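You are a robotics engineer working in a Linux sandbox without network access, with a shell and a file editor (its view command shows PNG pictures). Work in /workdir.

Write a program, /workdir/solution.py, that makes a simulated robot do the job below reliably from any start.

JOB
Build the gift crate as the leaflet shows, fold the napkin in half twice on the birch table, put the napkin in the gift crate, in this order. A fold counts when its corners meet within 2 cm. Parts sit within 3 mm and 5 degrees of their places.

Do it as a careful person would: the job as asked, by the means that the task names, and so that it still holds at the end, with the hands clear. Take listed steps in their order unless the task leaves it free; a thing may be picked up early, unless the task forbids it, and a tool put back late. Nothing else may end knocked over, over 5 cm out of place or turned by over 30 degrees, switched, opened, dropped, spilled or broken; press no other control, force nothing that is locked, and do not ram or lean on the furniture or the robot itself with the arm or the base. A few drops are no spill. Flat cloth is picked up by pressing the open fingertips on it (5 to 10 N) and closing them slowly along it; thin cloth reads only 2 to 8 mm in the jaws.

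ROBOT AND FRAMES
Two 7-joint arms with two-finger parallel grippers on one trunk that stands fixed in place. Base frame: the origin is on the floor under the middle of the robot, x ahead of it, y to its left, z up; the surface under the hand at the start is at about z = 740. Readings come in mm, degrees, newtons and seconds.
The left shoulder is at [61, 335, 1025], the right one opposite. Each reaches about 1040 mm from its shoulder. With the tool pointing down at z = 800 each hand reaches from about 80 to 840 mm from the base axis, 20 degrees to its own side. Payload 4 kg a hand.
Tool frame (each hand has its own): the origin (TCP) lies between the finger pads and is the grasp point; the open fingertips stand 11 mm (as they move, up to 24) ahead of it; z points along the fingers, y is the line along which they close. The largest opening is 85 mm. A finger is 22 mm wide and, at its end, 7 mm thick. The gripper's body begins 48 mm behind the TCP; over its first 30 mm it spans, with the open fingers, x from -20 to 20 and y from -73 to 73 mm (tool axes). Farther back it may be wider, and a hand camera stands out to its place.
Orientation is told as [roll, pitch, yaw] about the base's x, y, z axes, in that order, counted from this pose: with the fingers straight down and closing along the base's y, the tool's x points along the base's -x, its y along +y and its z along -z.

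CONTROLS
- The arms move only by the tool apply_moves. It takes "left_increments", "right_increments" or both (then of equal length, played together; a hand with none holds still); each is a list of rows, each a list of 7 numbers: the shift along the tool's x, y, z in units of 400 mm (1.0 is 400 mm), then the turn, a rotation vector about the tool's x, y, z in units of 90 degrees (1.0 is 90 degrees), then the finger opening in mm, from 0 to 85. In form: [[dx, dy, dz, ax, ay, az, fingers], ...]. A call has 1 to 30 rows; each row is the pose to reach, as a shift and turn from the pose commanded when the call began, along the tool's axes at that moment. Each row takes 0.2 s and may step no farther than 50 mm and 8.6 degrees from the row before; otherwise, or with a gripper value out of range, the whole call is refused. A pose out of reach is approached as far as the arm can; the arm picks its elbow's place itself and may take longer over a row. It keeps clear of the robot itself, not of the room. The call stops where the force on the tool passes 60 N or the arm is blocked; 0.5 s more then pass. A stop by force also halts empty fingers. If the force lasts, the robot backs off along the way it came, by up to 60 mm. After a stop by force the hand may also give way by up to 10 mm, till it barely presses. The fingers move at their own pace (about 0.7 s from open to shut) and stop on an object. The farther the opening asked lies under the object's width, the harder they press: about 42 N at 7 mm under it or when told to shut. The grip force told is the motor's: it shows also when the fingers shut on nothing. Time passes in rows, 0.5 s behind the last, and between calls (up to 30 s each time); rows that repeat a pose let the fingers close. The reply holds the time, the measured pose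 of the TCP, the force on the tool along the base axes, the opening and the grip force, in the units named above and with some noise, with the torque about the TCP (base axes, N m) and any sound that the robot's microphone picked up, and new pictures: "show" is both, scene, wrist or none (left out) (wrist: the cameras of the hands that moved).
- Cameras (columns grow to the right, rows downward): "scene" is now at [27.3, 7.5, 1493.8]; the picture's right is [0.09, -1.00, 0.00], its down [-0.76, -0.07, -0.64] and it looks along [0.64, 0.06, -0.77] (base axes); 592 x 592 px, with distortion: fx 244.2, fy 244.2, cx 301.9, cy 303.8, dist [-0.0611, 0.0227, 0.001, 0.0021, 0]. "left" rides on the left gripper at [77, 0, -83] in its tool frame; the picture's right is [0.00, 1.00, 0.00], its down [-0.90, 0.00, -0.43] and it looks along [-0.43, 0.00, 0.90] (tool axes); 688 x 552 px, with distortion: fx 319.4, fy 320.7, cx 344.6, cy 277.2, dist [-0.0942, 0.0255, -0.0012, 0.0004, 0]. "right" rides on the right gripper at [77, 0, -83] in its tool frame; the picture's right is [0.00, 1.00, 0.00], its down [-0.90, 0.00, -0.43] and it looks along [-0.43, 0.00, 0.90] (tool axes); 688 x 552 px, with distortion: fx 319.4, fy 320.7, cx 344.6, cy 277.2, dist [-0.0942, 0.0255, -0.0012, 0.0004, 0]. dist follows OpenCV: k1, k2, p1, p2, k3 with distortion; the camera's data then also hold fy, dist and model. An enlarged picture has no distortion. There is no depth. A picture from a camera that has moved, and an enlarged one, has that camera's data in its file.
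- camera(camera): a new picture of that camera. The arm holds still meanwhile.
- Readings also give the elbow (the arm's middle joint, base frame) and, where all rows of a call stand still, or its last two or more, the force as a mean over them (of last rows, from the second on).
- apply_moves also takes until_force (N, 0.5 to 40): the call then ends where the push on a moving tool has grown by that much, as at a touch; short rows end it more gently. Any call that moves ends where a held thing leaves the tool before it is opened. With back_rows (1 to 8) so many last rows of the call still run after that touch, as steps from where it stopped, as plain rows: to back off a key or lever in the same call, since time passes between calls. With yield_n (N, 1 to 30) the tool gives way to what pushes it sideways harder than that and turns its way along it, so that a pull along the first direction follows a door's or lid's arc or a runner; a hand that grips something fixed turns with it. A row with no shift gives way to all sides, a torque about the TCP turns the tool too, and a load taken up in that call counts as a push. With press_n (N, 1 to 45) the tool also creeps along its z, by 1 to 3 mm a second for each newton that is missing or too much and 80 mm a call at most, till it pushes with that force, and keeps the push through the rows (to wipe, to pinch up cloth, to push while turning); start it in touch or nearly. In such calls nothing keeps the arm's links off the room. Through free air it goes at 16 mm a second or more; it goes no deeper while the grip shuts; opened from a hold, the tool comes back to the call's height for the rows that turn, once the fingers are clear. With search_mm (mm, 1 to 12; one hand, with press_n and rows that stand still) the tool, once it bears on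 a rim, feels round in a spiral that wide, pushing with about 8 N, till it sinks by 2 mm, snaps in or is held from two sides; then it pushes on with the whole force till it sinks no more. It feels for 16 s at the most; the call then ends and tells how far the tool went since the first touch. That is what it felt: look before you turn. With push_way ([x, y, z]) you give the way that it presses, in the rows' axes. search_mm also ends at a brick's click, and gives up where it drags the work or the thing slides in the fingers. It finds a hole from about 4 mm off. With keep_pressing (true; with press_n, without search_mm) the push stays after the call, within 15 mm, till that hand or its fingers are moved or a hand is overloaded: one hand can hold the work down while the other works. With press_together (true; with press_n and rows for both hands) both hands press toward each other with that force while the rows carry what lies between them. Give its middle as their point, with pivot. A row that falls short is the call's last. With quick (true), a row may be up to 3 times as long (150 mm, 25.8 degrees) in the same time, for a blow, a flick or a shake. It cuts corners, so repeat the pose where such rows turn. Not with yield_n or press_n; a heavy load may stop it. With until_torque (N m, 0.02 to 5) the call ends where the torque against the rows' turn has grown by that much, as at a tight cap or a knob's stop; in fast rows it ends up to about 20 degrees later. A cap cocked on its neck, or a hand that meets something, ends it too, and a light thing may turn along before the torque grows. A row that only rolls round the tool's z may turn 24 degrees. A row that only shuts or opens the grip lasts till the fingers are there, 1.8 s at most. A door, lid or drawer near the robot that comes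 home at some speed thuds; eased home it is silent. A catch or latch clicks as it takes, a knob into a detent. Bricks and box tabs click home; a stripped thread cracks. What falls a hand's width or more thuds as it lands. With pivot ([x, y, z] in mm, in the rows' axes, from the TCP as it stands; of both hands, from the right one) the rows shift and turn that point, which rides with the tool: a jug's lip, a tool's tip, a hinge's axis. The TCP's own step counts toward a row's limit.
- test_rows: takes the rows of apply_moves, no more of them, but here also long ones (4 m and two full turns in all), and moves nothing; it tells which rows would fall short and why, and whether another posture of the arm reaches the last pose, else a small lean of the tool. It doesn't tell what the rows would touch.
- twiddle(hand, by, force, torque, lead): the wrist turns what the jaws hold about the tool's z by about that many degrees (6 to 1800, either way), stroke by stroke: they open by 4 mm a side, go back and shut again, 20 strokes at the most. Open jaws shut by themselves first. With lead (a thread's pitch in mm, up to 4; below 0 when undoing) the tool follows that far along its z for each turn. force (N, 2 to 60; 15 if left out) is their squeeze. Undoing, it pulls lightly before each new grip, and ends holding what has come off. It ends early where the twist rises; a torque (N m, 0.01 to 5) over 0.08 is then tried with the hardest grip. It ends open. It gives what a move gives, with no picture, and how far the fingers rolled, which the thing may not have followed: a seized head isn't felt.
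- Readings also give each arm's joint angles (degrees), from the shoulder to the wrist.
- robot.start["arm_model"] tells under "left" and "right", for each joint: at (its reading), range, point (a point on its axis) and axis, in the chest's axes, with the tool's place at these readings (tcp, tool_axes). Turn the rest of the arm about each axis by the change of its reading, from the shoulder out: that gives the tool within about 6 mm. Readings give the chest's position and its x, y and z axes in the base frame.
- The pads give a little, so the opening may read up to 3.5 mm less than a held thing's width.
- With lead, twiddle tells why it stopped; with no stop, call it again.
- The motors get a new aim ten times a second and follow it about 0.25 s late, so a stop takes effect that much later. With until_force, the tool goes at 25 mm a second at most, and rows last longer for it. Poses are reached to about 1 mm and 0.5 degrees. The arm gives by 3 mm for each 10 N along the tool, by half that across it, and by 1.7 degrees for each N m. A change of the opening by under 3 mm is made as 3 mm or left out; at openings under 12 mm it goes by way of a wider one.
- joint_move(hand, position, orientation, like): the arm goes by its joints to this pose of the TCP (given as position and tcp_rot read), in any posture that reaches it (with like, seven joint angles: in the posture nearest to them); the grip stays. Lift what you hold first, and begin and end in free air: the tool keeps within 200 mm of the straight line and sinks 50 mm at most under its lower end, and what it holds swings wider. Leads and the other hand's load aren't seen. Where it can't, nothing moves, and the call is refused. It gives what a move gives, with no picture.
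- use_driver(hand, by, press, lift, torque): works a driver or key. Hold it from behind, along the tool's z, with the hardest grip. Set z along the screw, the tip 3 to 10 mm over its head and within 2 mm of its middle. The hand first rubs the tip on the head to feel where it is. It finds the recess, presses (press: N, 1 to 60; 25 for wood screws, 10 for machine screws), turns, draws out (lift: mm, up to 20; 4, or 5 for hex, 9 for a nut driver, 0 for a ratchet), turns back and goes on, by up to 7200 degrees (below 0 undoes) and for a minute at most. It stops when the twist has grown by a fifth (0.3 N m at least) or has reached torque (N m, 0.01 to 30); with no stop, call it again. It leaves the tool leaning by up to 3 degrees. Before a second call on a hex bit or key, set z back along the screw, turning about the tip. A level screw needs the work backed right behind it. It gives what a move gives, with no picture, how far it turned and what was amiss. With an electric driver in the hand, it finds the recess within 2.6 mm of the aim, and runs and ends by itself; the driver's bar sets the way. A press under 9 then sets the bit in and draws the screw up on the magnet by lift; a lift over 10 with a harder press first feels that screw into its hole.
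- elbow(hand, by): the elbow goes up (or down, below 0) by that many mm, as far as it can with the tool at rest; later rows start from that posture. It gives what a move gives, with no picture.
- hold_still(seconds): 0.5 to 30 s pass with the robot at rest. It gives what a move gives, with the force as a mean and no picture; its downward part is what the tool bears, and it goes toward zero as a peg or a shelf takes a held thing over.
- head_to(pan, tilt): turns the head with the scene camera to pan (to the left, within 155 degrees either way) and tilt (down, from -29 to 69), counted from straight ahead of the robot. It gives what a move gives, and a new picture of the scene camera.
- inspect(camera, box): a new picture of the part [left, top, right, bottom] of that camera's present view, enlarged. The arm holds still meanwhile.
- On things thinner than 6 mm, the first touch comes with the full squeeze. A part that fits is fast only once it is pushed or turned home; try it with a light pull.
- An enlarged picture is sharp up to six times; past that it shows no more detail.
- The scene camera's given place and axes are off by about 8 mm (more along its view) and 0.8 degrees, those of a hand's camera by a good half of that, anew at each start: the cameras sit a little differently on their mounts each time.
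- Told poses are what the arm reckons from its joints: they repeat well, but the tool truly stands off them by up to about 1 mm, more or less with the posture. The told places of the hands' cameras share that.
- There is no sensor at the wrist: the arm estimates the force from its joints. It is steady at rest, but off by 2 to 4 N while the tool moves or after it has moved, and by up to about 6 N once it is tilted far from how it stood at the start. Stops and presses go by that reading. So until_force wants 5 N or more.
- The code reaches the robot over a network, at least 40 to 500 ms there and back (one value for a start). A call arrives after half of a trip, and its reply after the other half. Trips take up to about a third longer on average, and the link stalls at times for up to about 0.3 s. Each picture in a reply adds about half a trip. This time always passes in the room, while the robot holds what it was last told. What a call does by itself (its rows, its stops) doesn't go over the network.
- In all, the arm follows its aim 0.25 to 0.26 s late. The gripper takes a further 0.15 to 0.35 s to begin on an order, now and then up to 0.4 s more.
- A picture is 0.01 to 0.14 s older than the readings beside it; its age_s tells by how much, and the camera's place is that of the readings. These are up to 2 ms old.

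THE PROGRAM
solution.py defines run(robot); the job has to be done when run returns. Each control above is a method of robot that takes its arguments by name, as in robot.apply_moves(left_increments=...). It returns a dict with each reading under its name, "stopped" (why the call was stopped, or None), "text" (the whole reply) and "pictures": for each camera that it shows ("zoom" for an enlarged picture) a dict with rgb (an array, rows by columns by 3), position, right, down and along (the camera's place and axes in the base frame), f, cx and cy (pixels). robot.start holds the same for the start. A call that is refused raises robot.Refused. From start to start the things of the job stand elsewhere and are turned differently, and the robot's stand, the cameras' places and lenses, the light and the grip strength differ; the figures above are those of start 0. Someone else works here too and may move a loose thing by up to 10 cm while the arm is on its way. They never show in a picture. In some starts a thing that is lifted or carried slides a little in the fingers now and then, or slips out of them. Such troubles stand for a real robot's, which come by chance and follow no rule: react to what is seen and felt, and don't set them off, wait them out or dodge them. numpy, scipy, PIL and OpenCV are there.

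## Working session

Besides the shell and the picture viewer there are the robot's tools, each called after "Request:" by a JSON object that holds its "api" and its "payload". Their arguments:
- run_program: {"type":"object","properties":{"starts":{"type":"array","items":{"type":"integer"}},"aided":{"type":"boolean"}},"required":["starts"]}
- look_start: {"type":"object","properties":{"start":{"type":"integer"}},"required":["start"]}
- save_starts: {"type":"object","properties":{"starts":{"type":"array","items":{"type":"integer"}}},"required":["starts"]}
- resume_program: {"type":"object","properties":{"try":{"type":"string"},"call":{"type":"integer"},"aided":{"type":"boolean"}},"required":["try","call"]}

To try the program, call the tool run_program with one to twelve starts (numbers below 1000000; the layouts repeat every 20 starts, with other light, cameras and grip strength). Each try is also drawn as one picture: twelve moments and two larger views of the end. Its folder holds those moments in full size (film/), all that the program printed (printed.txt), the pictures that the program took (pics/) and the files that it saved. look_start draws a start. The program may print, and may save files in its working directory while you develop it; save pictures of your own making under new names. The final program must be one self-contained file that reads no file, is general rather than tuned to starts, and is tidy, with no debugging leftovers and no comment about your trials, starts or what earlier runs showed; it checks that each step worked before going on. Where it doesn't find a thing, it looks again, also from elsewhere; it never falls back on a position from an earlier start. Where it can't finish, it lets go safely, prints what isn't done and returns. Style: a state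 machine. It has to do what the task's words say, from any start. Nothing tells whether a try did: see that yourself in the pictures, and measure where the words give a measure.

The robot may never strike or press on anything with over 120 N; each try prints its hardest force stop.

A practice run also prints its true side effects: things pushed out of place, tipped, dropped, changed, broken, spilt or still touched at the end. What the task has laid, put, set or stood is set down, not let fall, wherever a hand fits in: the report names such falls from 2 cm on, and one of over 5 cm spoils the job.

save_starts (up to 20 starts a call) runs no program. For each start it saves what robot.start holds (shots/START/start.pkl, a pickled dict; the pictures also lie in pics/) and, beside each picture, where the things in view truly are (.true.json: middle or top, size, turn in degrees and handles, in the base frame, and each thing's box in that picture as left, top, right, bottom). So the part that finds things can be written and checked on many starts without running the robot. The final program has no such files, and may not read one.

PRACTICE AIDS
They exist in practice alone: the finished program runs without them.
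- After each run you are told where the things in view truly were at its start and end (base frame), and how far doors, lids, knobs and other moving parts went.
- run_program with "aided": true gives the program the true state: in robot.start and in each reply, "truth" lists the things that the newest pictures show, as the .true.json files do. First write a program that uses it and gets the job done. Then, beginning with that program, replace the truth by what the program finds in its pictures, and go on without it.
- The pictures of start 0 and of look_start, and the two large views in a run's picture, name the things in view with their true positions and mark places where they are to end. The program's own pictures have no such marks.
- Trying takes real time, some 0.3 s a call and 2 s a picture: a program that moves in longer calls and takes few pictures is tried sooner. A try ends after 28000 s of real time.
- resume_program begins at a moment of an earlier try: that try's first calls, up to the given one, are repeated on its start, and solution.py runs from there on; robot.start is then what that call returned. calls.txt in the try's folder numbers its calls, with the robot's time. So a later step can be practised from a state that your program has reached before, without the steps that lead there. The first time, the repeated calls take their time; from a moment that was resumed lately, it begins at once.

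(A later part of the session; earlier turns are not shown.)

Request:
{"api": "run_program", "payload": {"starts": [200,201,202,203,206,207,210,211,212,213,217,219], "aided": true}}

```text
start 200: the program ran to its end; ended at 320 s after 173 calls; force stops 0; side effects: none; picture: runs/112_start200/film.png
truly, at the start (base frame, mm): gift crate middle [453.0, -53.0, 770.0], turned -102.0 degrees; purple slat middle [298.0, -368.0, 752.0], turned -90.0 degrees; purple slat middle [334.0, -370.0, 752.0], turned -90.0 degrees; orange slat middle [511.0, -368.0, 752.0], turned -90.0 degrees; orange slat middle [547.0, -370.0, 752.0], turned -90.0 degrees; purple slat middle [369.0, -372.0, 752.0], turned -90.0 degrees; purple slat middle [405.0, -368.0, 752.0], turned -90.0 degrees; orange slat middle [582.0, -372.0, 752.0], turned -90.0 degrees; orange slat middle [780.0, -375.0, 744.0], turned -71.0 degrees; purple slat middle [440.0, -370.0, 752.0], turned -90.0 degrees; purple slat middle [476.0, -372.0, 752.0], turned -90.0 degrees; napkin middle [671.0, 378.0, 759.0], its own corners [[612.0, 483.0, 745.0], [576.0, 305.0, 756.0], [726.0, 270.0, 745.0], [768.0, 447.0, 745.0]], 30% lying open; birch table top [548.0, 50.0, 740.0], turned -90.0 degrees; gift crate top [453.0, -53.0, 751.0], turned -102.0 degrees; crate leaflet middle [725.0, 7.0, 873.0], turned -91.0 degrees; slat board middle [458.0, -370.0, 744.0], turned -90.0 degrees
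truly, at the end (base frame, mm): gift crate middle [453.0, -53.0, 770.0], turned -102.0 degrees; purple slat middle [298.0, -368.0, 752.0], turned -90.0 degrees; purple slat middle [334.0, -370.0, 752.0], turned -90.0 degrees; orange slat middle [511.0, -368.0, 752.0], turned -90.0 degrees; orange slat middle [547.0, -370.0, 752.0], turned -90.0 degrees; purple slat middle [369.0, -372.0, 752.0], turned -90.0 degrees; purple slat middle [405.0, -368.0, 752.0], turned -90.0 degrees; orange slat middle [582.0, -372.0, 752.0], turned -90.0 degrees; orange slat middle [780.0, -375.0, 744.0], turned -71.0 degrees; purple slat middle [440.0, -370.0, 752.0], turned -90.0 degrees; purple slat middle [476.0, -372.0, 752.0], turned -90.0 degrees; napkin middle [444.0, -38.0, 756.0], its own corners [[543.0, 7.0, 752.0], [554.0, 2.0, 752.0], [498.0, 60.0, 755.0], [532.0, 7.0, 752.0]], 30% lying open; birch table top [548.0, 50.0, 740.0], turned -90.0 degrees; gift crate top [453.0, -53.0, 751.0], turned -102.0 degrees; crate leaflet middle [725.0, 7.0, 873.0], turned -91.0 degrees; slat board middle [458.0, -370.0, 744.0], turned -90.0 degrees

start 201: the program ran to its end; ended at 420 s after 217 calls; force stops 0; side effects: none; picture: runs/112_start201/film.png
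truly, at the start (base frame, mm): gift crate middle [400.0, -20.0, 770.0], turned -73.0 degrees; purple slat middle [218.0, -189.0, 744.0], turned -89.0 degrees; purple slat middle [284.0, -320.0, 752.0], turned -90.0 degrees; orange slat middle [461.0, -318.0, 752.0], turned -90.0 degrees; orange slat middle [497.0, -320.0, 752.0], turned -90.0 degrees; purple slat middle [319.0, -322.0, 752.0], turned -90.0 degrees; purple slat middle [355.0, -318.0, 752.0], turned -90.0 degrees; orange slat middle [636.0, -317.0, 744.0], turned -90.0 degrees; orange slat middle [568.0, -318.0, 752.0], turned -90.0 degrees; purple slat middle [390.0, -320.0, 752.0], turned -90.0 degrees; purple slat middle [426.0, -322.0, 752.0], turned -90.0 degrees; napkin middle [614.0, 462.0, 759.0], its own corners [[557.0, 567.0, 745.0], [519.0, 389.0, 756.0], [669.0, 353.0, 745.0], [712.0, 529.0, 745.0]], 30% lying open; birch table top [498.0, 100.0, 740.0], turned -90.0 degrees; gift crate top [400.0, -20.0, 751.0], turned -73.0 degrees; crate leaflet middle [670.0, 36.0, 873.0], turned -91.0 degrees; slat board middle [408.0, -320.0, 744.0], turned -90.0 degrees
truly, at the end (base frame, mm): gift crate middle [400.0, -20.0, 770.0], turned -73.0 degrees; purple slat middle [218.0, -189.0, 744.0], turned -89.0 degrees; purple slat middle [284.0, -320.0, 752.0], turned -90.0 degrees; orange slat middle [461.0, -318.0, 752.0], turned -90.0 degrees; orange slat middle [497.0, -320.0, 752.0], turned -90.0 degrees; purple slat middle [319.0, -322.0, 752.0], turned -90.0 degrees; purple slat middle [355.0, -318.0, 752.0], turned -90.0 degrees; orange slat middle [636.0, -317.0, 744.0], turned -90.0 degrees; orange slat middle [568.0, -318.0, 752.0], turned -90.0 degrees; purple slat middle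 [390.0, -320.0, 752.0], turned -90.0 degrees; purple slat middle [426.0, -322.0, 752.0], turned -90.0 degrees; napkin middle [403.0, -21.0, 755.0], its own corners [[470.0, 70.0, 752.0], [474.0, 69.0, 753.0], [461.0, 62.0, 760.0], [456.0, 66.0, 752.0]], 26% lying open; birch table top [498.0, 100.0, 740.0], turned -90.0 degrees; gift crate top [400.0, -20.0, 751.0], turned -73.0 degrees; crate leaflet middle [670.0, 36.0, 873.0], turned -91.0 degrees; slat board middle [408.0, -320.0, 744.0], turned -90.0 degrees

start 202: the program ran to its end; ended at 66 s after 33 calls; force stops 0; side effects: none; picture: runs/112_start202/film.png
truly, at the start (base frame, mm): gift crate middle [412.0, -24.0, 770.0], turned -102.0 degrees; purple slat middle [248.0, -318.0, 752.0], turned -90.0 degrees; purple slat middle [284.0, -320.0, 752.0], turned -90.0 degrees; orange slat middle [461.0, -318.0, 752.0], turned -90.0 degrees; orange slat middle [673.0, -325.0, 744.0], turned 87.0 degrees; purple slat middle [319.0, -322.0, 752.0], turned -90.0 degrees; purple slat middle [355.0, -318.0, 752.0], turned -90.0 degrees; orange slat middle [532.0, -322.0, 752.0], turned -90.0 degrees; orange slat middle [568.0, -318.0, 752.0], turned -90.0 degrees; purple slat middle [390.0, -320.0, 752.0], turned -90.0 degrees; purple slat middle [426.0, -322.0, 752.0], turned -90.0 degrees; napkin middle [661.0, 436.0, 759.0], its own corners [[597.0, 538.0, 745.0], [570.0, 358.0, 756.0], [722.0, 331.0, 745.0], [754.0, 509.0, 745.0]], 30% lying open; birch table top [498.0, 100.0, 740.0], turned -90.0 degrees; gift crate top [412.0, -24.0, 751.0], turned -102.0 degrees; crate leaflet middle [676.0, 55.0, 873.0], turned -90.0 degrees; slat board middle [408.0, -320.0, 744.0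], turned -90.0 degrees
truly, at the end (base frame, mm): gift crate middle [412.0, -24.0, 770.0], turned -102.0 degrees; purple slat middle [248.0, -318.0, 752.0], turned -90.0 degrees; purple slat middle [284.0, -320.0, 752.0], turned -90.0 degrees; orange slat middle [461.0, -318.0, 752.0], turned -90.0 degrees; orange slat middle [673.0, -325.0, 744.0], turned 87.0 degrees; purple slat middle [319.0, -322.0, 752.0], turned -90.0 degrees; purple slat middle [355.0, -318.0, 752.0], turned -90.0 degrees; orange slat middle [532.0, -322.0, 752.0], turned -90.0 degrees; orange slat middle [568.0, -318.0, 752.0], turned -90.0 degrees; purple slat middle [390.0, -320.0, 752.0], turned -90.0 degrees; purple slat middle [426.0, -322.0, 752.0], turned -90.0 degrees; napkin middle [661.0, 436.0, 759.0], its own corners [[597.0, 538.0, 745.0], [570.0, 358.0, 756.0], [722.0, 331.0, 745.0], [754.0, 509.0, 745.0]], 30% lying open; birch table top [498.0, 100.0, 740.0], turned -90.0 degrees; gift crate top [412.0, -24.0, 751.0], turned -102.0 degrees; slat board middle [408.0, -320.0, 744.0], turned -90.0 degrees; napkin tray middle [662.0, 435.0, 748.0], turned -98.0 degrees

start 203: the program ran to its end; ended at 333 s after 175 calls; force stops 0; side effects: none; picture: runs/112_start203/film.png
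truly, at the start (base frame, mm): gift crate middle [391.0, -134.0, 770.0], turned -84.0 degrees; purple slat middle [248.0, -418.0, 752.0], turned -90.0 degrees; purple slat middle [284.0, -420.0, 752.0], turned -90.0 degrees; orange slat middle [461.0, -418.0, 752.0], turned -90.0 degrees; orange slat middle [497.0, -420.0, 752.0], turned -90.0 degrees; purple slat middle [319.0, -422.0, 752.0], turned -90.0 degrees; purple slat middle [355.0, -418.0, 752.0], turned -90.0 degrees; orange slat middle [532.0, -422.0, 752.0], turned -90.0 degrees; orange slat middle [685.0, -449.0, 744.0], turned -71.0 degrees; purple slat middle [390.0, -420.0, 752.0], turned -90.0 degrees; purple slat middle [426.0, -422.0, 752.0], turned -90.0 degrees; napkin middle [671.0, 365.0, 759.0], its own corners [[601.0, 463.0, 745.0], [585.0, 281.0, 756.0], [739.0, 264.0, 745.0], [760.0, 444.0, 745.0]], 30% lying open; birch table top [498.0, 0.0, 740.0], turned -90.0 degrees; gift crate top [391.0, -134.0, 751.0], turned -84.0 degrees; crate leaflet middle [649.0, -48.0, 873.0], turned -90.0 degrees; slat board middle [408.0, -420.0, 744.0], turned -90.0 degrees
truly, at the end (base frame, mm): gift crate middle [391.0, -134.0, 770.0], turned -84.0 degrees; purple slat middle [248.0, -418.0, 752.0], turned -90.0 degrees; purple slat middle [284.0, -420.0, 752.0], turned -90.0 degrees; orange slat middle [461.0, -418.0, 752.0], turned -90.0 degrees; orange slat middle [497.0, -420.0, 752.0], turned -90.0 degrees; purple slat middle [319.0, -422.0, 752.0], turned -90.0 degrees; purple slat middle [355.0, -418.0, 752.0], turned -90.0 degrees; orange slat middle [532.0, -422.0, 752.0], turned -90.0 degrees; orange slat middle [685.0, -449.0, 744.0], turned -71.0 degrees; purple slat middle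 [390.0, -420.0, 752.0], turned -90.0 degrees; purple slat middle [426.0, -422.0, 752.0], turned -90.0 degrees; napkin middle [417.0, -117.0, 757.0], its own corners [[473.0, -21.0, 752.0], [494.0, -30.0, 753.0], [452.0, -21.0, 754.0], [448.0, -80.0, 752.0]], 28% lying open; birch table top [498.0, 0.0, 740.0], turned -90.0 degrees; gift crate top [391.0, -134.0, 751.0], turned -84.0 degrees; crate leaflet middle [649.0, -48.0, 873.0], turned -90.0 degrees; slat board middle [408.0, -420.0, 744.0], turned -90.0 degrees

start 206: the program ran to its end; ended at 370 s after 178 calls; force stops 0; side effects: none; picture: runs/112_start206/film.png
truly, at the start (base frame, mm): gift crate middle [388.0, -170.0, 770.0], turned -110.0 degrees; purple slat middle [224.0, -502.0, 744.0], turned 88.0 degrees; purple slat middle [284.0, -470.0, 752.0], turned -90.0 degrees; orange slat middle [461.0, -468.0, 752.0], turned -90.0 degrees; orange slat middle [497.0, -470.0, 752.0], turned -90.0 degrees; purple slat middle [319.0, -472.0, 752.0], turned -90.0 degrees; purple slat middle [355.0, -468.0, 752.0], turned -90.0 degrees; orange slat middle [532.0, -472.0, 752.0], turned -90.0 degrees; orange slat middle [700.0, -472.0, 744.0], turned 117.0 degrees; purple slat middle [390.0, -470.0, 752.0], turned -90.0 degrees; purple slat middle [426.0, -472.0, 752.0], turned -90.0 degrees; napkin middle [656.0, 243.0, 759.0], its own corners [[577.0, 334.0, 745.0], [578.0, 152.0, 756.0], [732.0, 149.0, 745.0], [737.0, 330.0, 745.0]], 30% lying open; birch table top [498.0, -50.0, 740.0], turned -90.0 degrees; gift crate top [388.0, -170.0, 751.0], turned -110.0 degrees; crate leaflet middle [677.0, -93.0, 873.0], turned -89.0 degrees; slat board middle [408.0, -470.0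, 744.0], turned -90.0 degrees
truly, at the end (base frame, mm): gift crate middle [388.0, -170.0, 770.0], turned -110.0 degrees; purple slat middle [224.0, -502.0, 744.0], turned 88.0 degrees; purple slat middle [284.0, -470.0, 752.0], turned -90.0 degrees; orange slat middle [461.0, -468.0, 752.0], turned -90.0 degrees; orange slat middle [497.0, -470.0, 752.0], turned -90.0 degrees; purple slat middle [319.0, -472.0, 752.0], turned -90.0 degrees; purple slat middle [355.0, -468.0, 752.0], turned -90.0 degrees; orange slat middle [532.0, -472.0, 752.0], turned -90.0 degrees; orange slat middle [700.0, -472.0, 744.0], turned 117.0 degrees; purple slat middle [390.0, -470.0, 752.0], turned -90.0 degrees; purple slat middle [426.0, -472.0, 752.0], turned -90.0 degrees; napkin middle [382.0, -158.0, 756.0], its own corners [[481.0, -100.0, 752.0], [493.0, -116.0, 752.0], [456.0, -107.0, 758.0], [462.0, -96.0, 752.0]], 27% lying open; birch table top [498.0, -50.0, 740.0], turned -90.0 degrees; gift crate top [388.0, -170.0, 751.0], turned -110.0 degrees; slat board middle [408.0, -470.0, 744.0], turned -90.0 degrees; crate leaflet middle [677.0, -93.0, 873.0], turned -89.0 degrees

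start 207: the program ran to its end; ended at 320 s after 143 calls; force stops 0; side effects: gift napkin is still touched; picture: runs/112_start207/film.png
truly, at the start (base frame, mm): gift crate middle [413.0, -169.0, 770.0], turned -100.0 degrees; purple slat middle [248.0, -468.0, 752.0], turned -90.0 degrees; purple slat middle [284.0, -470.0, 752.0], turned -90.0 degrees; orange slat middle [461.0, -468.0, 752.0], turned -90.0 degrees; orange slat middle [497.0, -470.0, 752.0], turned -90.0 degrees; purple slat middle [324.0, -441.0, 752.0], turned 91.0 degrees; purple slat middle [355.0, -468.0, 752.0], turned -90.0 degrees; orange slat middle [698.0, -494.0, 744.0], turned 104.0 degrees; orange slat middle [541.0, -529.0, 752.0], turned 93.0 degrees; purple slat middle [390.0, -470.0, 752.0], turned -90.0 degrees; purple slat middle [426.0, -472.0, 752.0], turned -90.0 degrees; napkin middle [675.0, 279.0, 759.0], its own corners [[599.0, 372.0, 745.0], [594.0, 191.0, 756.0], [748.0, 182.0, 745.0], [759.0, 363.0, 745.0]], 30% lying open; birch table top [498.0, -50.0, 740.0], turned -90.0 degrees; gift crate top [413.0, -169.0, 751.0], turned -100.0 degrees; crate leaflet middle [667.0, -96.0, 873.0], turned -91.0 degrees; slat board middle [408.0, -470.0, 744.0], turned -90.0 degrees
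truly, at the end (base frame, mm): gift crate middle [413.0, -169.0, 770.0], turned -100.0 degrees; purple slat middle [248.0, -468.0, 752.0], turned -90.0 degrees; purple slat middle [284.0, -470.0, 752.0], turned -90.0 degrees; orange slat middle [461.0, -468.0, 752.0], turned -90.0 degrees; orange slat middle [497.0, -470.0, 752.0], turned -90.0 degrees; purple slat middle [324.0, -441.0, 752.0], turned 91.0 degrees; purple slat middle [355.0, -468.0, 752.0], turned -90.0 degrees; orange slat middle [698.0, -494.0, 744.0], turned 104.0 degrees; orange slat middle [541.0, -529.0, 752.0], turned 93.0 degrees; purple slat middle [390.0, -470.0, 752.0], turned -90.0 degrees; purple slat middle [426.0, -472.0, 752.0], turned -90.0 degrees; napkin middle [402.0, 312.0, 746.0], its own corners [[328.0, 390.0, 741.0], [322.0, 390.0, 742.0], [331.0, 385.0, 749.0], [328.0, 382.0, 741.0]], 25% lying open; birch table top [498.0, -50.0, 740.0], turned -90.0 degrees; gift crate top [413.0, -169.0, 751.0], turned -100.0 degrees; napkin tray middle [676.0, 278.0, 748.0], turned -91.0 degrees; slat board middle [408.0, -470.0, 744.0], turned -90.0 degrees

start 210: the program ran to its end; ended at 592 s after 293 calls; force stops 0; side effects: none; picture: runs/112_start210/film.png
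truly, at the start (base frame, mm): gift crate middle [420.0, -177.0, 770.0], turned -98.0 degrees; purple slat middle [248.0, -468.0, 752.0], turned -90.0 degrees; purple slat middle [284.0, -470.0, 752.0], turned -90.0 degrees; orange slat middle [461.0, -468.0, 752.0], turned -90.0 degrees; orange slat middle [497.0, -470.0, 752.0], turned -90.0 degrees; purple slat middle [319.0, -472.0, 752.0], turned -90.0 degrees; purple slat middle [355.0, -468.0, 752.0], turned -90.0 degrees; orange slat middle [532.0, -472.0, 752.0], turned -90.0 degrees; orange slat middle [664.0, -395.0, 749.0], turned -158.0 degrees; purple slat middle [390.0, -470.0, 752.0], turned -90.0 degrees; purple slat middle [426.0, -472.0, 752.0], turned -90.0 degrees; napkin middle [659.0, 278.0, 759.0], its own corners [[610.0, 387.0, 745.0], [558.0, 213.0, 756.0], [705.0, 165.0, 745.0], [762.0, 337.0, 745.0]], 30% lying open; birch table top [498.0, -50.0, 740.0], turned -90.0 degrees; gift crate top [420.0, -177.0, 751.0], turned -98.0 degrees; crate leaflet middle [675.0, -98.0, 873.0], turned -89.0 degrees; napkin tray middle [660.0, 276.0, 748.0], turned -106.0 degrees
truly, at the end (base frame, mm): gift crate middle [420.0, -177.0, 770.0], turned -98.0 degrees; purple slat middle [248.0, -468.0, 752.0], turned -90.0 degrees; purple slat middle [284.0, -470.0, 752.0], turned -90.0 degrees; orange slat middle [461.0, -468.0, 752.0], turned -90.0 degrees; orange slat middle [497.0, -470.0, 752.0], turned -90.0 degrees; purple slat middle [319.0, -472.0, 752.0], turned -90.0 degrees; purple slat middle [355.0, -468.0, 752.0], turned -90.0 degrees; orange slat middle [532.0, -472.0, 752.0], turned -90.0 degrees; orange slat middle [664.0, -395.0, 749.0], turned -158.0 degrees; purple slat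 middle [390.0, -470.0, 752.0], turned -90.0 degrees; purple slat middle [426.0, -472.0, 752.0], turned -90.0 degrees; napkin middle [403.0, 207.0, 742.0], its own corners [[327.0, 369.0, 741.0], [330.0, 53.0, 741.0], [336.0, 47.0, 741.0], [325.0, 364.0, 741.0]], 52% lying open; birch table top [498.0, -50.0, 740.0], turned -90.0 degrees; gift crate top [420.0, -177.0, 751.0], turned -98.0 degrees; slat board middle [408.0, -470.0, 744.0], turned -90.0 degrees; crate leaflet middle [675.0, -98.0, 873.0], turned -89.0 degrees

start 211: the program ran to its end; ended at 135 s after 56 calls; force stops 0; side effects: gift napkin on the floor; picture: runs/112_start211/film.png
truly, at the start (base frame, mm): gift crate middle [453.0, -188.0, 770.0], turned -94.0 degrees; purple slat middle [293.0, -409.0, 752.0], turned -93.0 degrees; purple slat middle [334.0, -470.0, 752.0], turned -90.0 degrees; orange slat middle [511.0, -468.0, 752.0], turned -90.0 degrees; orange slat middle [547.0, -470.0, 752.0], turned -90.0 degrees; purple slat middle [365.0, -517.0, 752.0], turned 89.0 degrees; purple slat middle [405.0, -468.0, 752.0], turned -90.0 degrees; orange slat middle [582.0, -472.0, 752.0], turned -90.0 degrees; orange slat middle [708.0, -471.0, 744.0], turned 117.0 degrees; purple slat middle [440.0, -470.0, 752.0], turned -90.0 degrees; purple slat middle [476.0, -472.0, 752.0], turned -90.0 degrees; napkin middle [658.0, 317.0, 759.0], its own corners [[584.0, 412.0, 745.0], [576.0, 230.0, 756.0], [730.0, 219.0, 745.0], [743.0, 400.0, 745.0]], 30% lying open; birch table top [548.0, -50.0, 740.0], turned -90.0 degrees; gift crate top [453.0, -188.0, 751.0], turned -94.0 degrees; slat board middle [458.0, -470.0, 744.0], turned -90.0 degrees; crate leaflet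 middle [698.0, -108.0, 873.0], turned -89.0 degrees
truly, at the end (base frame, mm): gift crate middle [453.0, -188.0, 770.0], turned -94.0 degrees; purple slat middle [293.0, -409.0, 752.0], turned -93.0 degrees; purple slat middle [334.0, -470.0, 752.0], turned -90.0 degrees; orange slat middle [511.0, -468.0, 752.0], turned -90.0 degrees; orange slat middle [547.0, -470.0, 752.0], turned -90.0 degrees; purple slat middle [365.0, -517.0, 752.0], turned 89.0 degrees; purple slat middle [405.0, -468.0, 752.0], turned -90.0 degrees; orange slat middle [582.0, -472.0, 752.0], turned -90.0 degrees; orange slat middle [708.0, -471.0, 744.0], turned 117.0 degrees; purple slat middle [440.0, -470.0, 752.0], turned -90.0 degrees; purple slat middle [476.0, -472.0, 752.0], turned -90.0 degrees; birch table top [548.0, -50.0, 740.0], turned -90.0 degrees; gift crate top [453.0, -188.0, 751.0], turned -94.0 degrees; slat board middle [458.0, -470.0, 744.0], turned -90.0 degrees; napkin tray middle [659.0, 316.0, 748.0], turned -92.0 degrees

start 212: the program ran to its end; ended at 340 s after 161 calls; force stops 0; side effects: none; picture: runs/112_start212/film.png
truly, at the start (base frame, mm): gift crate middle [473.0, -202.0, 770.0], turned -87.0 degrees; purple slat middle [287.0, -407.0, 752.0], turned -96.0 degrees; purple slat middle [334.0, -470.0, 752.0], turned -90.0 degrees; orange slat middle [762.0, -470.0, 744.0], turned 105.0 degrees; orange slat middle [547.0, -470.0, 752.0], turned -90.0 degrees; purple slat middle [369.0, -472.0, 752.0], turned -90.0 degrees; purple slat middle [405.0, -468.0, 752.0], turned -90.0 degrees; orange slat middle [582.0, -472.0, 752.0], turned -90.0 degrees; orange slat middle [618.0, -468.0, 752.0], turned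 -90.0 degrees; purple slat middle [440.0, -470.0, 752.0], turned -90.0 degrees; purple slat middle [476.0, -472.0, 752.0], turned -90.0 degrees; napkin middle [662.0, 291.0, 759.0], its own corners [[573.0, 372.0, 745.0], [594.0, 192.0, 756.0], [748.0, 205.0, 745.0], [733.0, 386.0, 745.0]], 30% lying open; birch table top [548.0, -50.0, 740.0], turned -90.0 degrees; gift crate top [473.0, -202.0, 751.0], turned -87.0 degrees; slat board middle [458.0, -470.0, 744.0], turned -90.0 degrees; crate leaflet middle [723.0, -96.0, 873.0], turned -92.0 degrees
truly, at the end (base frame, mm): gift crate middle [473.0, -202.0, 770.0], turned -87.0 degrees; purple slat middle [287.0, -407.0, 752.0], turned -96.0 degrees; purple slat middle [334.0, -470.0, 752.0], turned -90.0 degrees; orange slat middle [762.0, -470.0, 744.0], turned 105.0 degrees; orange slat middle [547.0, -470.0, 752.0], turned -90.0 degrees; purple slat middle [369.0, -472.0, 752.0], turned -90.0 degrees; purple slat middle [405.0, -468.0, 752.0], turned -90.0 degrees; orange slat middle [582.0, -472.0, 752.0], turned -90.0 degrees; orange slat middle [618.0, -468.0, 752.0], turned -90.0 degrees; purple slat middle [440.0, -470.0, 752.0], turned -90.0 degrees; purple slat middle [476.0, -472.0, 752.0], turned -90.0 degrees; napkin middle [482.0, -199.0, 757.0], its own corners [[576.0, -148.0, 752.0], [575.0, -137.0, 752.0], [569.0, -142.0, 759.0], [561.0, -145.0, 752.0]], 24% lying open; birch table top [548.0, -50.0, 740.0], turned -90.0 degrees; gift crate top [473.0, -202.0, 751.0], turned -87.0 degrees; crate leaflet middle [723.0, -96.0, 873.0], turned -92.0 degrees; slat board middle [458.0, -470.0, 744.0], turned -90.0 degrees

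start 213: the program ran to its end; ended at 420 s after 199 calls; force stops 0; side effects: none; picture: runs/112_start213/film.png
truly, at the start (base frame, mm): gift crate middle [437.0, -53.0, 770.0], turned -92.0 degrees; purple slat middle [298.0, -445.0, 752.0], turned -91.0 degrees; purple slat middle [334.0, -370.0, 752.0], turned -90.0 degrees; orange slat middle [511.0, -368.0, 752.0], turned -90.0 degrees; orange slat middle [547.0, -370.0, 752.0], turned -90.0 degrees; purple slat middle [369.0, -372.0, 752.0], turned -90.0 degrees; purple slat middle [405.0, -368.0, 752.0], turned -90.0 degrees; orange slat middle [582.0, -372.0, 752.0], turned -90.0 degrees; orange slat middle [626.0, -350.0, 752.0], turned 93.0 degrees; purple slat middle [440.0, -370.0, 752.0], turned -90.0 degrees; purple slat middle [476.0, -372.0, 752.0], turned -90.0 degrees; napkin middle [700.0, 406.0, 759.0], its own corners [[664.0, 521.0, 745.0], [593.0, 354.0, 756.0], [733.0, 289.0, 745.0], [809.0, 453.0, 745.0]], 30% lying open; birch table top [548.0, 50.0, 740.0], turned -90.0 degrees; gift crate top [437.0, -53.0, 751.0], turned -92.0 degrees; crate leaflet middle [714.0, 4.0, 873.0], turned -93.0 degrees; slat board middle [458.0, -370.0, 744.0], turned -90.0 degrees
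truly, at the end (base frame, mm): gift crate middle [437.0, -53.0, 770.0], turned -92.0 degrees; purple slat middle [298.0, -445.0, 752.0], turned -91.0 degrees; purple slat middle [334.0, -370.0, 752.0], turned -90.0 degrees; orange slat middle [511.0, -368.0, 752.0], turned -90.0 degrees; orange slat middle [547.0, -370.0, 752.0], turned -90.0 degrees; purple slat middle [369.0, -372.0, 752.0], turned -90.0 degrees; purple slat middle [405.0, -368.0, 752.0], turned -90.0 degrees; orange slat middle [582.0, -372.0, 752.0], turned -90.0 degrees; orange slat middle [626.0, -350.0, 752.0], turned 93.0 degrees; purple slat middle [440.0, -370.0, 752.0], turned -90.0 degrees; purple slat middle [476.0, -372.0, 752.0], turned -90.0 degrees; napkin middle [441.0, -53.0, 755.0], its own corners [[537.0, 8.0, 752.0], [532.0, 11.0, 752.0], [524.0, 3.0, 755.0], [507.0, 29.0, 752.0]], 27% lying open; birch table top [548.0, 50.0, 740.0], turned -90.0 degrees; gift crate top [437.0, -53.0, 751.0], turned -92.0 degrees; crate leaflet middle [714.0, 4.0, 873.0], turned -93.0 degrees; slat board middle [458.0, -370.0, 744.0], turned -90.0 degrees

start 217: the program ran to its end; ended at 468 s after 198 calls; force stops 0; side effects: none; picture: runs/112_start217/film.png
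truly, at the start (base frame, mm): gift crate middle [406.0, -103.0, 770.0], turned -93.0 degrees; purple slat middle [252.0, -412.0, 752.0], turned -90.0 degrees; purple slat middle [287.0, -414.0, 752.0], turned -90.0 degrees; orange slat middle [465.0, -413.0, 752.0], turned -90.0 degrees; orange slat middle [500.0, -415.0, 752.0], turned -90.0 degrees; purple slat middle [323.0, -416.0, 752.0], turned -90.0 degrees; purple slat middle [358.0, -412.0, 752.0], turned -90.0 degrees; orange slat middle [536.0, -417.0, 752.0], turned -90.0 degrees; orange slat middle [571.0, -413.0, 752.0], turned -90.0 degrees; purple slat middle [394.0, -414.0, 752.0], turned -90.0 degrees; purple slat middle [429.0, -417.0, 752.0], turned -90.0 degrees; napkin middle [630.0, 402.0, 759.0], its own corners [[590.0, 515.0, 745.0], [524.0, 346.0, 756.0], [666.0, 286.0, 745.0], [737.0, 453.0, 745.0]], 30% lying open; birch table top [498.0, 0.0, 740.0], turned -90.0 degrees; gift crate top [406.0, -103.0, 751.0], turned -93.0 degrees; crate leaflet middle [646.0, -44.0, 873.0], turned -89.0 degrees; slat board middle [412.0, -414.0, 744.0], turned -90.0 degrees
truly, at the end (base frame, mm): gift crate middle [406.0, -103.0, 770.0], turned -93.0 degrees; purple slat middle [252.0, -412.0, 752.0], turned -90.0 degrees; purple slat middle [287.0, -414.0, 752.0], turned -90.0 degrees; orange slat middle [465.0, -413.0, 752.0], turned -90.0 degrees; orange slat middle [500.0, -415.0, 752.0], turned -90.0 degrees; purple slat middle [323.0, -416.0, 752.0], turned -90.0 degrees; purple slat middle [358.0, -412.0, 752.0], turned -90.0 degrees; orange slat middle [536.0, -417.0, 752.0], turned -90.0 degrees; orange slat middle [571.0, -413.0, 752.0], turned -90.0 degrees; purple slat middle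 [394.0, -414.0, 752.0], turned -90.0 degrees; purple slat middle [429.0, -417.0, 752.0], turned -90.0 degrees; napkin middle [413.0, -102.0, 755.0], its own corners [[514.0, -46.0, 752.0], [511.0, -46.0, 753.0], [495.0, -52.0, 757.0], [493.0, -34.0, 752.0]], 26% lying open; birch table top [498.0, 0.0, 740.0], turned -90.0 degrees; gift crate top [406.0, -103.0, 751.0], turned -93.0 degrees; crate leaflet middle [646.0, -44.0, 873.0], turned -89.0 degrees; slat board middle [412.0, -414.0, 744.0], turned -90.0 degrees

start 219: the program ran to its end; ended at 402 s after 196 calls; force stops 0; side effects: gift napkin is still touched; picture: runs/112_start219/film.png
truly, at the start (base frame, mm): gift crate middle [451.0, -59.0, 770.0], turned -77.0 degrees; purple slat middle [298.0, -368.0, 752.0], turned -90.0 degrees; purple slat middle [334.0, -370.0, 752.0], turned -90.0 degrees; orange slat middle [511.0, -368.0, 752.0], turned -90.0 degrees; orange slat middle [547.0, -370.0, 752.0], turned -90.0 degrees; purple slat middle [369.0, -372.0, 752.0], turned -90.0 degrees; purple slat middle [405.0, -368.0, 752.0], turned -90.0 degrees; orange slat middle [739.0, -351.0, 744.0], turned 67.0 degrees; orange slat middle [602.0, -467.0, 752.0], turned 78.0 degrees; purple slat middle [440.0, -370.0, 752.0], turned -90.0 degrees; purple slat middle [476.0, -372.0, 752.0], turned -90.0 degrees; napkin middle [723.0, 342.0, 759.0], its own corners [[662.0, 445.0, 745.0], [630.0, 266.0, 756.0], [782.0, 235.0, 745.0], [818.0, 413.0, 745.0]], 30% lying open; birch table top [548.0, 50.0, 740.0], turned -90.0 degrees; gift crate top [451.0, -59.0, 751.0], turned -77.0 degrees; slat board middle [458.0, -370.0, 744.0], turned -90.0 degrees; crate leaflet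 middle [713.0, -3.0, 873.0], turned -87.0 degrees
truly, at the end (base frame, mm): gift crate middle [451.0, -59.0, 770.0], turned -77.0 degrees; purple slat middle [298.0, -368.0, 752.0], turned -90.0 degrees; purple slat middle [334.0, -370.0, 752.0], turned -90.0 degrees; orange slat middle [511.0, -368.0, 752.0], turned -90.0 degrees; orange slat middle [547.0, -370.0, 752.0], turned -90.0 degrees; purple slat middle [369.0, -372.0, 752.0], turned -90.0 degrees; purple slat middle [405.0, -368.0, 752.0], turned -90.0 degrees; orange slat middle [739.0, -351.0, 744.0], turned 67.0 degrees; orange slat middle [602.0, -467.0, 752.0], turned 78.0 degrees; purple slat middle [440.0, -370.0, 752.0], turned -90.0 degrees; purple slat middle [476.0, -372.0, 752.0], turned -90.0 degrees; napkin middle [452.0, 366.0, 746.0], its own corners [[378.0, 438.0, 742.0], [373.0, 450.0, 742.0], [377.0, 436.0, 744.0], [378.0, 435.0, 741.0]], 25% lying open; birch table top [548.0, 50.0, 740.0], turned -90.0 degrees; gift crate top [451.0, -59.0, 751.0], turned -77.0 degrees; napkin tray middle [724.0, 341.0, 748.0], turned -99.0 degrees; slat board middle [458.0, -370.0, 744.0], turned -90.0 degrees
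```

```bash
cd /workdir; python3 dev/uv.py 112
```

```text
start200 VAR 0 {HALF_PRESS: (1.5, 12), QUARTER_PRESS: (2.3, 14)}
   plo 3.2 half 2,2,0 -13,2,0
   pat 6,-1,0 | 32,-19,0 | 17,-17,2  =37
   plo 2.9 5,-1,0 | 31,-19,0 | 16,-17,2  =36
   IN 11,3,0 | 21,3,0 | -44,46,3  =78
   IN 11,3,0 | 21,3,1 | -44,46,3  =78
   IN 11,2,0 | 23,0,0 | -44,45,3  =81
   END 11,2,0 | 23,0,0 | -44,45,3  =81
start201 VAR 1 {HALF_PRESS: (1.2, 7), QUARTER_PRESS: (2, 9)}
   plo 3.5 half 1,3,0 -9,0,0
   pat 5,-1,0 | 9,12,0 | -1,7,10  =15
   plo 8.3 6,-2,0 | 8,12,0 | -2,6,12  =17
   plo undone 5,-1,0 | 6,11,0 | -3,4,10  =15
   plo 7.0 5,-1,0 | 6,11,0 | -3,3,11  =16
   plo undone 6,0,0 | 7,10,0 | -2,1,10  =16
   plo 3.5 6,-1,0 | 7,7,0 | -2,-4,11  =18
   IN 14,-1,0 | 18,-2,1 | 2,-6,10  =18
   IN 14,-1,0 | 18,-2,1 | 2,-6,10  =18
   IN 15,0,0 | 18,-2,1 | 4,-5,8  =18
   END 15,0,0 | 18,-2,1 | 4,-5,8  =18
start202 VAR 2 {HALF_PRESS: (2, 16), QUARTER_PRESS: (3, 20)}
   TROUBLE the corners lie too close together
start203 VAR 3 {HALF_PRESS: (1.5, 12), QUARTER_PRESS: (2.3, 14)}
   plo 2.8 half 3,4,1 -12,-2,-3
   pat 8,-2,0 | 25,-30,4 | 4,-19,12  =39
   plo 2.8 8,0,1 | 23,-24,8 | 2,-13,11  =34
   IN 42,41,0 | 56,17,3 | 18,38,14  =59
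   IN 41,46,0 | 56,22,2 | 18,42,14  =62
   IN 31,56,0 | 51,45,1 | 10,58,2  =68
   END 31,56,0 | 51,45,1 | 10,58,2  =68
start206 VAR 6 {HALF_PRESS: (1.2, 7), QUARTER_PRESS: (2, 9)}
   plo 2.8 half 0,6,1 -4,8,17
   pat 11,1,0 | 24,-6,0 | -4,-13,4  =29
   plo 3.9 12,1,0 | 24,-6,0 | -3,-16,6  =29
   IN 20,2,0 | 35,-9,0 | -2,-13,5  =37
   IN 21,2,0 | 36,-9,0 | -2,-12,6  =39
   IN 19,3,0 | 36,-8,0 | -2,-12,6  =39
   END 19,3,0 | 36,-8,0 | -2,-12,6  =39
start207 VAR 7 {HALF_PRESS: (2, 16), QUARTER_PRESS: (3, 20)}
   plo 2.8 half 2,6,0 -10,9,23
   pat 8,-1,0 | 9,5,1 | 2,0,8  =11
   plo 8.0 7,-1,0 | 7,7,1 | 1,1,8  =11
   INTERRUPTED the arm fell short
   int []
   int []
   TROUBLE stopped
start210 VAR 10 {HALF_PRESS: (1.5, 12), QUARTER_PRESS: (2.3, 14)}
   plo 8.5 half 3,6,0 -9,4,0
   plo undone half 3,6,0 -9,5,0
   plo 9.5 half 2,6,0 -6,3,0
   plo undone half 2,6,0 -7,5,0
   plo 9.2 half 3,5,0 -5,3,0
   plo undone half 3,5,0 -7,6,0
   plo 8.8 half 2,5,0 -5,3,0
   plo undone half 2,5,0 -7,5,0
   plo 8.5 half 2,5,0 -5,4,0
   plo undone half 2,5,0 -7,5,0
   plo 8.5 half 2,5,0 -5,4,0
   plo undone half 2,5,0 -7,6,0
   plo 8.5 half 2,4,0 -8,4,13
   plo undone half 2,4,0 -5,5,0
   plo 8.5 half 2,5,0 -9,4,13
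   plo undone half 2,5,0 -6,6,0
   TROUBLE pinch_half keeps failing
start211 VAR 11 {HALF_PRESS: (1.2, 7), QUARTER_PRESS: (2, 9)}
   TROUBLE the corners lie too close together
start212 VAR 12 {HALF_PRESS: (2, 16), QUARTER_PRESS: (3, 20)}
   plo 3.6 half -1,2,1 -8,3,0
   pat 4,2,1 | 15,8,2 | 7,4,7  =17
   plo 4.0 4,1,1 | 14,4,2 | 6,1,7  =15
   IN 15,-6,0 | 14,4,0 | 8,0,9  =16
   IN 15,-4,0 | 14,7,0 | 9,3,9  =16
   IN 15,-4,0 | 14,7,0 | 8,3,7  =16
   END 15,-4,0 | 14,7,0 | 8,3,7  =16
start213 VAR 13 {HALF_PRESS: (1.5, 12), QUARTER_PRESS: (2.3, 14)}
   plo 2.4 half 2,5,0 -5,8,24
   plo undone half 2,5,0 -11,8,3
   plo 3.2 half 2,5,0 -9,12,11
   pat 6,-1,0 | 9,-2,2 | 2,-6,3  =9
   plo 3.2 6,0,0 | 9,-1,2 | 1,-10,3  =12
   IN 30,-20,0 | 25,-17,0 | 16,-26,4  =36
   IN 30,-20,0 | 25,-17,0 | 17,-26,4  =36
   IN 31,-20,0 | 26,-17,0 | 18,-25,3  =37
   END 31,-20,0 | 26,-17,0 | 18,-25,3  =37
start217 VAR 17 {HALF_PRESS: (1.2, 7), QUARTER_PRESS: (2, 9)}
   plo 4.4 half 4,2,3 1,-3,0
   pat 4,-4,3 | 1,7,2 | -12,6,4  =19
   plo 7.7 5,-4,3 | 1,6,2 | -12,3,5  =18
   plo undone 4,-4,4 | 0,5,2 | -10,-1,4  =14
   plo 4.4 5,-3,3 | 1,6,2 | -10,-6,4  =16
   IN 22,-10,0 | 19,-10,1 | 3,-18,7  =24
   IN 22,-11,0 | 19,-11,1 | 4,-19,7  =24
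   IN 22,-11,0 | 19,-11,1 | 3,-18,5  =24
   END 22,-11,0 | 19,-11,1 | 3,-18,5  =24
start219 VAR 19 {HALF_PRESS: (2, 16), QUARTER_PRESS: (3, 20)}
   plo 8.4 half 0,1,1 -1,-1,0
   plo undone half 0,1,1 -4,-1,1
   plo 8.1 half 0,2,1 0,0,0
   plo undone half 0,1,1 -3,0,1
   plo 4.8 half 0,2,1 -3,1,0
   pat 3,1,1 | 15,7,1 | 1,6,2  =17
   plo 7.6 3,1,1 | 14,7,1 | 0,5,2  =16
   INTERRUPTED the arm fell short
   int []
   int []
   TROUBLE stopped
```

```bash
cd /workdir; for r in 112_start202 112_start211; do echo "## $r"; grep -E "^(edges|tray|snatch|survey|dragged|TROUBLE|hands)" runs/$r/log.txt | sed 's/array//g; s/  */ /g' | cut -c1-190; done; python3 dev/uv.py 98,99,100,101,102,103,104,105,106 up30 down pat wipe 2>&1 | cut -c1-100 | head -90
```

```text
## 112_start202
edges 207.0 682.0 335
tray [616.72 454.7 756. ] 3.0 0.19367154070309267 cloth [10.87 -7.03 6. ] -3.6618794456240105 6066.0
snatch 0.0
survey 2256 0 (0, 0) [611. 403. 742.] -11 33 21 T[[597, 538, 745], [570, 358, 756], [722, 331, 745], [754, 509, 745]] d03=160 d12=155 all=242
TROUBLE the corners lie too close together
## 112_start211
edges 266.0 512.0 227.0
tray [657.42 321.51 756. ] -3.0 0.4367636714662826 cloth [ 10.31 -12.51 6. ] 3.4197771842933156 19869.0
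snatch 2.5
survey 42404 2 (1, 2) [437. 250. 742.] 25 260 193 T[[300, 343, 748], [306, 134, 741], [601, 230, 759], [460, 417, 741]] d03=176 d12=311 all=322
hands gap 70.34894962953048
dragged [([288., 369., 742.]), ([288., 86., 741.])]
survey 1 0 (0, 0) [ 236. -188. 742.] 0 120 120 T[[264, 122, 0], [275, 88, 12], [187, 370, 16], [269, 386, 1]] d03=264 d12=295 all=298
TROUBLE the corners lie too close together
start167 
start167 
start167 
   plo [10.6] 9,-2,1 | 9,0,14 | 1,-7,15  =17
   up3 10,-2,0 | 9,0,15 | 0,-6,15  =18
   dow 10,-2,0 | 9,0,15 | 0,-6,15  =18
   IN 10,-2,0 | 9,0,15 | 0,-6,15  =18
start167 
   plo [5.3] 12,-2,5 | 21,5,6 | 14,-4,36  =39
   up3 4,-6,13 | 14,1,16 | 7,-13,44  =46
   dow 10,3,9 | 2,12,12 | 16,6,41  =44
   IN 10,9,0 | 2,18,5 | 6,6,28  =29
start167 
start167 
   plo [4.6] 10,1,2 | 20,6,8 | -22,2,20  =44
   up3 11,0,3 | 20,5,9 | -21,-2,19  =43
   dow -2,11,3 | -6,20,10 | 1,-21,20  =43
   IN 2,11,0 | -5,19,1 | 4,-10,29  =42
   pat 2,13,0 | -9,22,4 | 3,-10,15  =35
   wip 0,12,0 | -18,19,5 | -13,-10,16  =32
start167 
   plo [7.6] 9,1,4 | 17,10,8 | -9,3,15  =28
   up3 10,0,6 | 15,11,12 | -8,1,18  =26
   dow -1,10,7 | -12,14,13 | -2,-8,18  =25
   IN -1,11,2 | -10,18,1 | -20,-8,13  =30
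   wip -8,10,0 | -14,19,0 | -17,-12,3  =31
   pat -9,10,0 | -15,19,0 | -19,-13,3  =31
start167 
   plo [3.0] 9,-2,0 | 7,-3,16 | -2,-16,15  =23
   up3 8,-2,0 | 8,-4,15 | -1,-17,14  =22
   dow 14,-3,0 | 8,0,15 | 2,-13,16  =22
   IN 14,-3,0 | 8,0,15 | 3,-11,15  =20
start167 
   plo [9.9] 9,-3,0 | 8,-3,15 | -1,-12,15  =20
   up3 9,-3,0 | 7,-3,15 | -3,-12,14  =21
   dow -22,-9,8 | -25,-24,-5 | -10,-44,-6  =46
   IN -23,-8,8 | -27,-24,-3 | -12,-45,-4  =47
```

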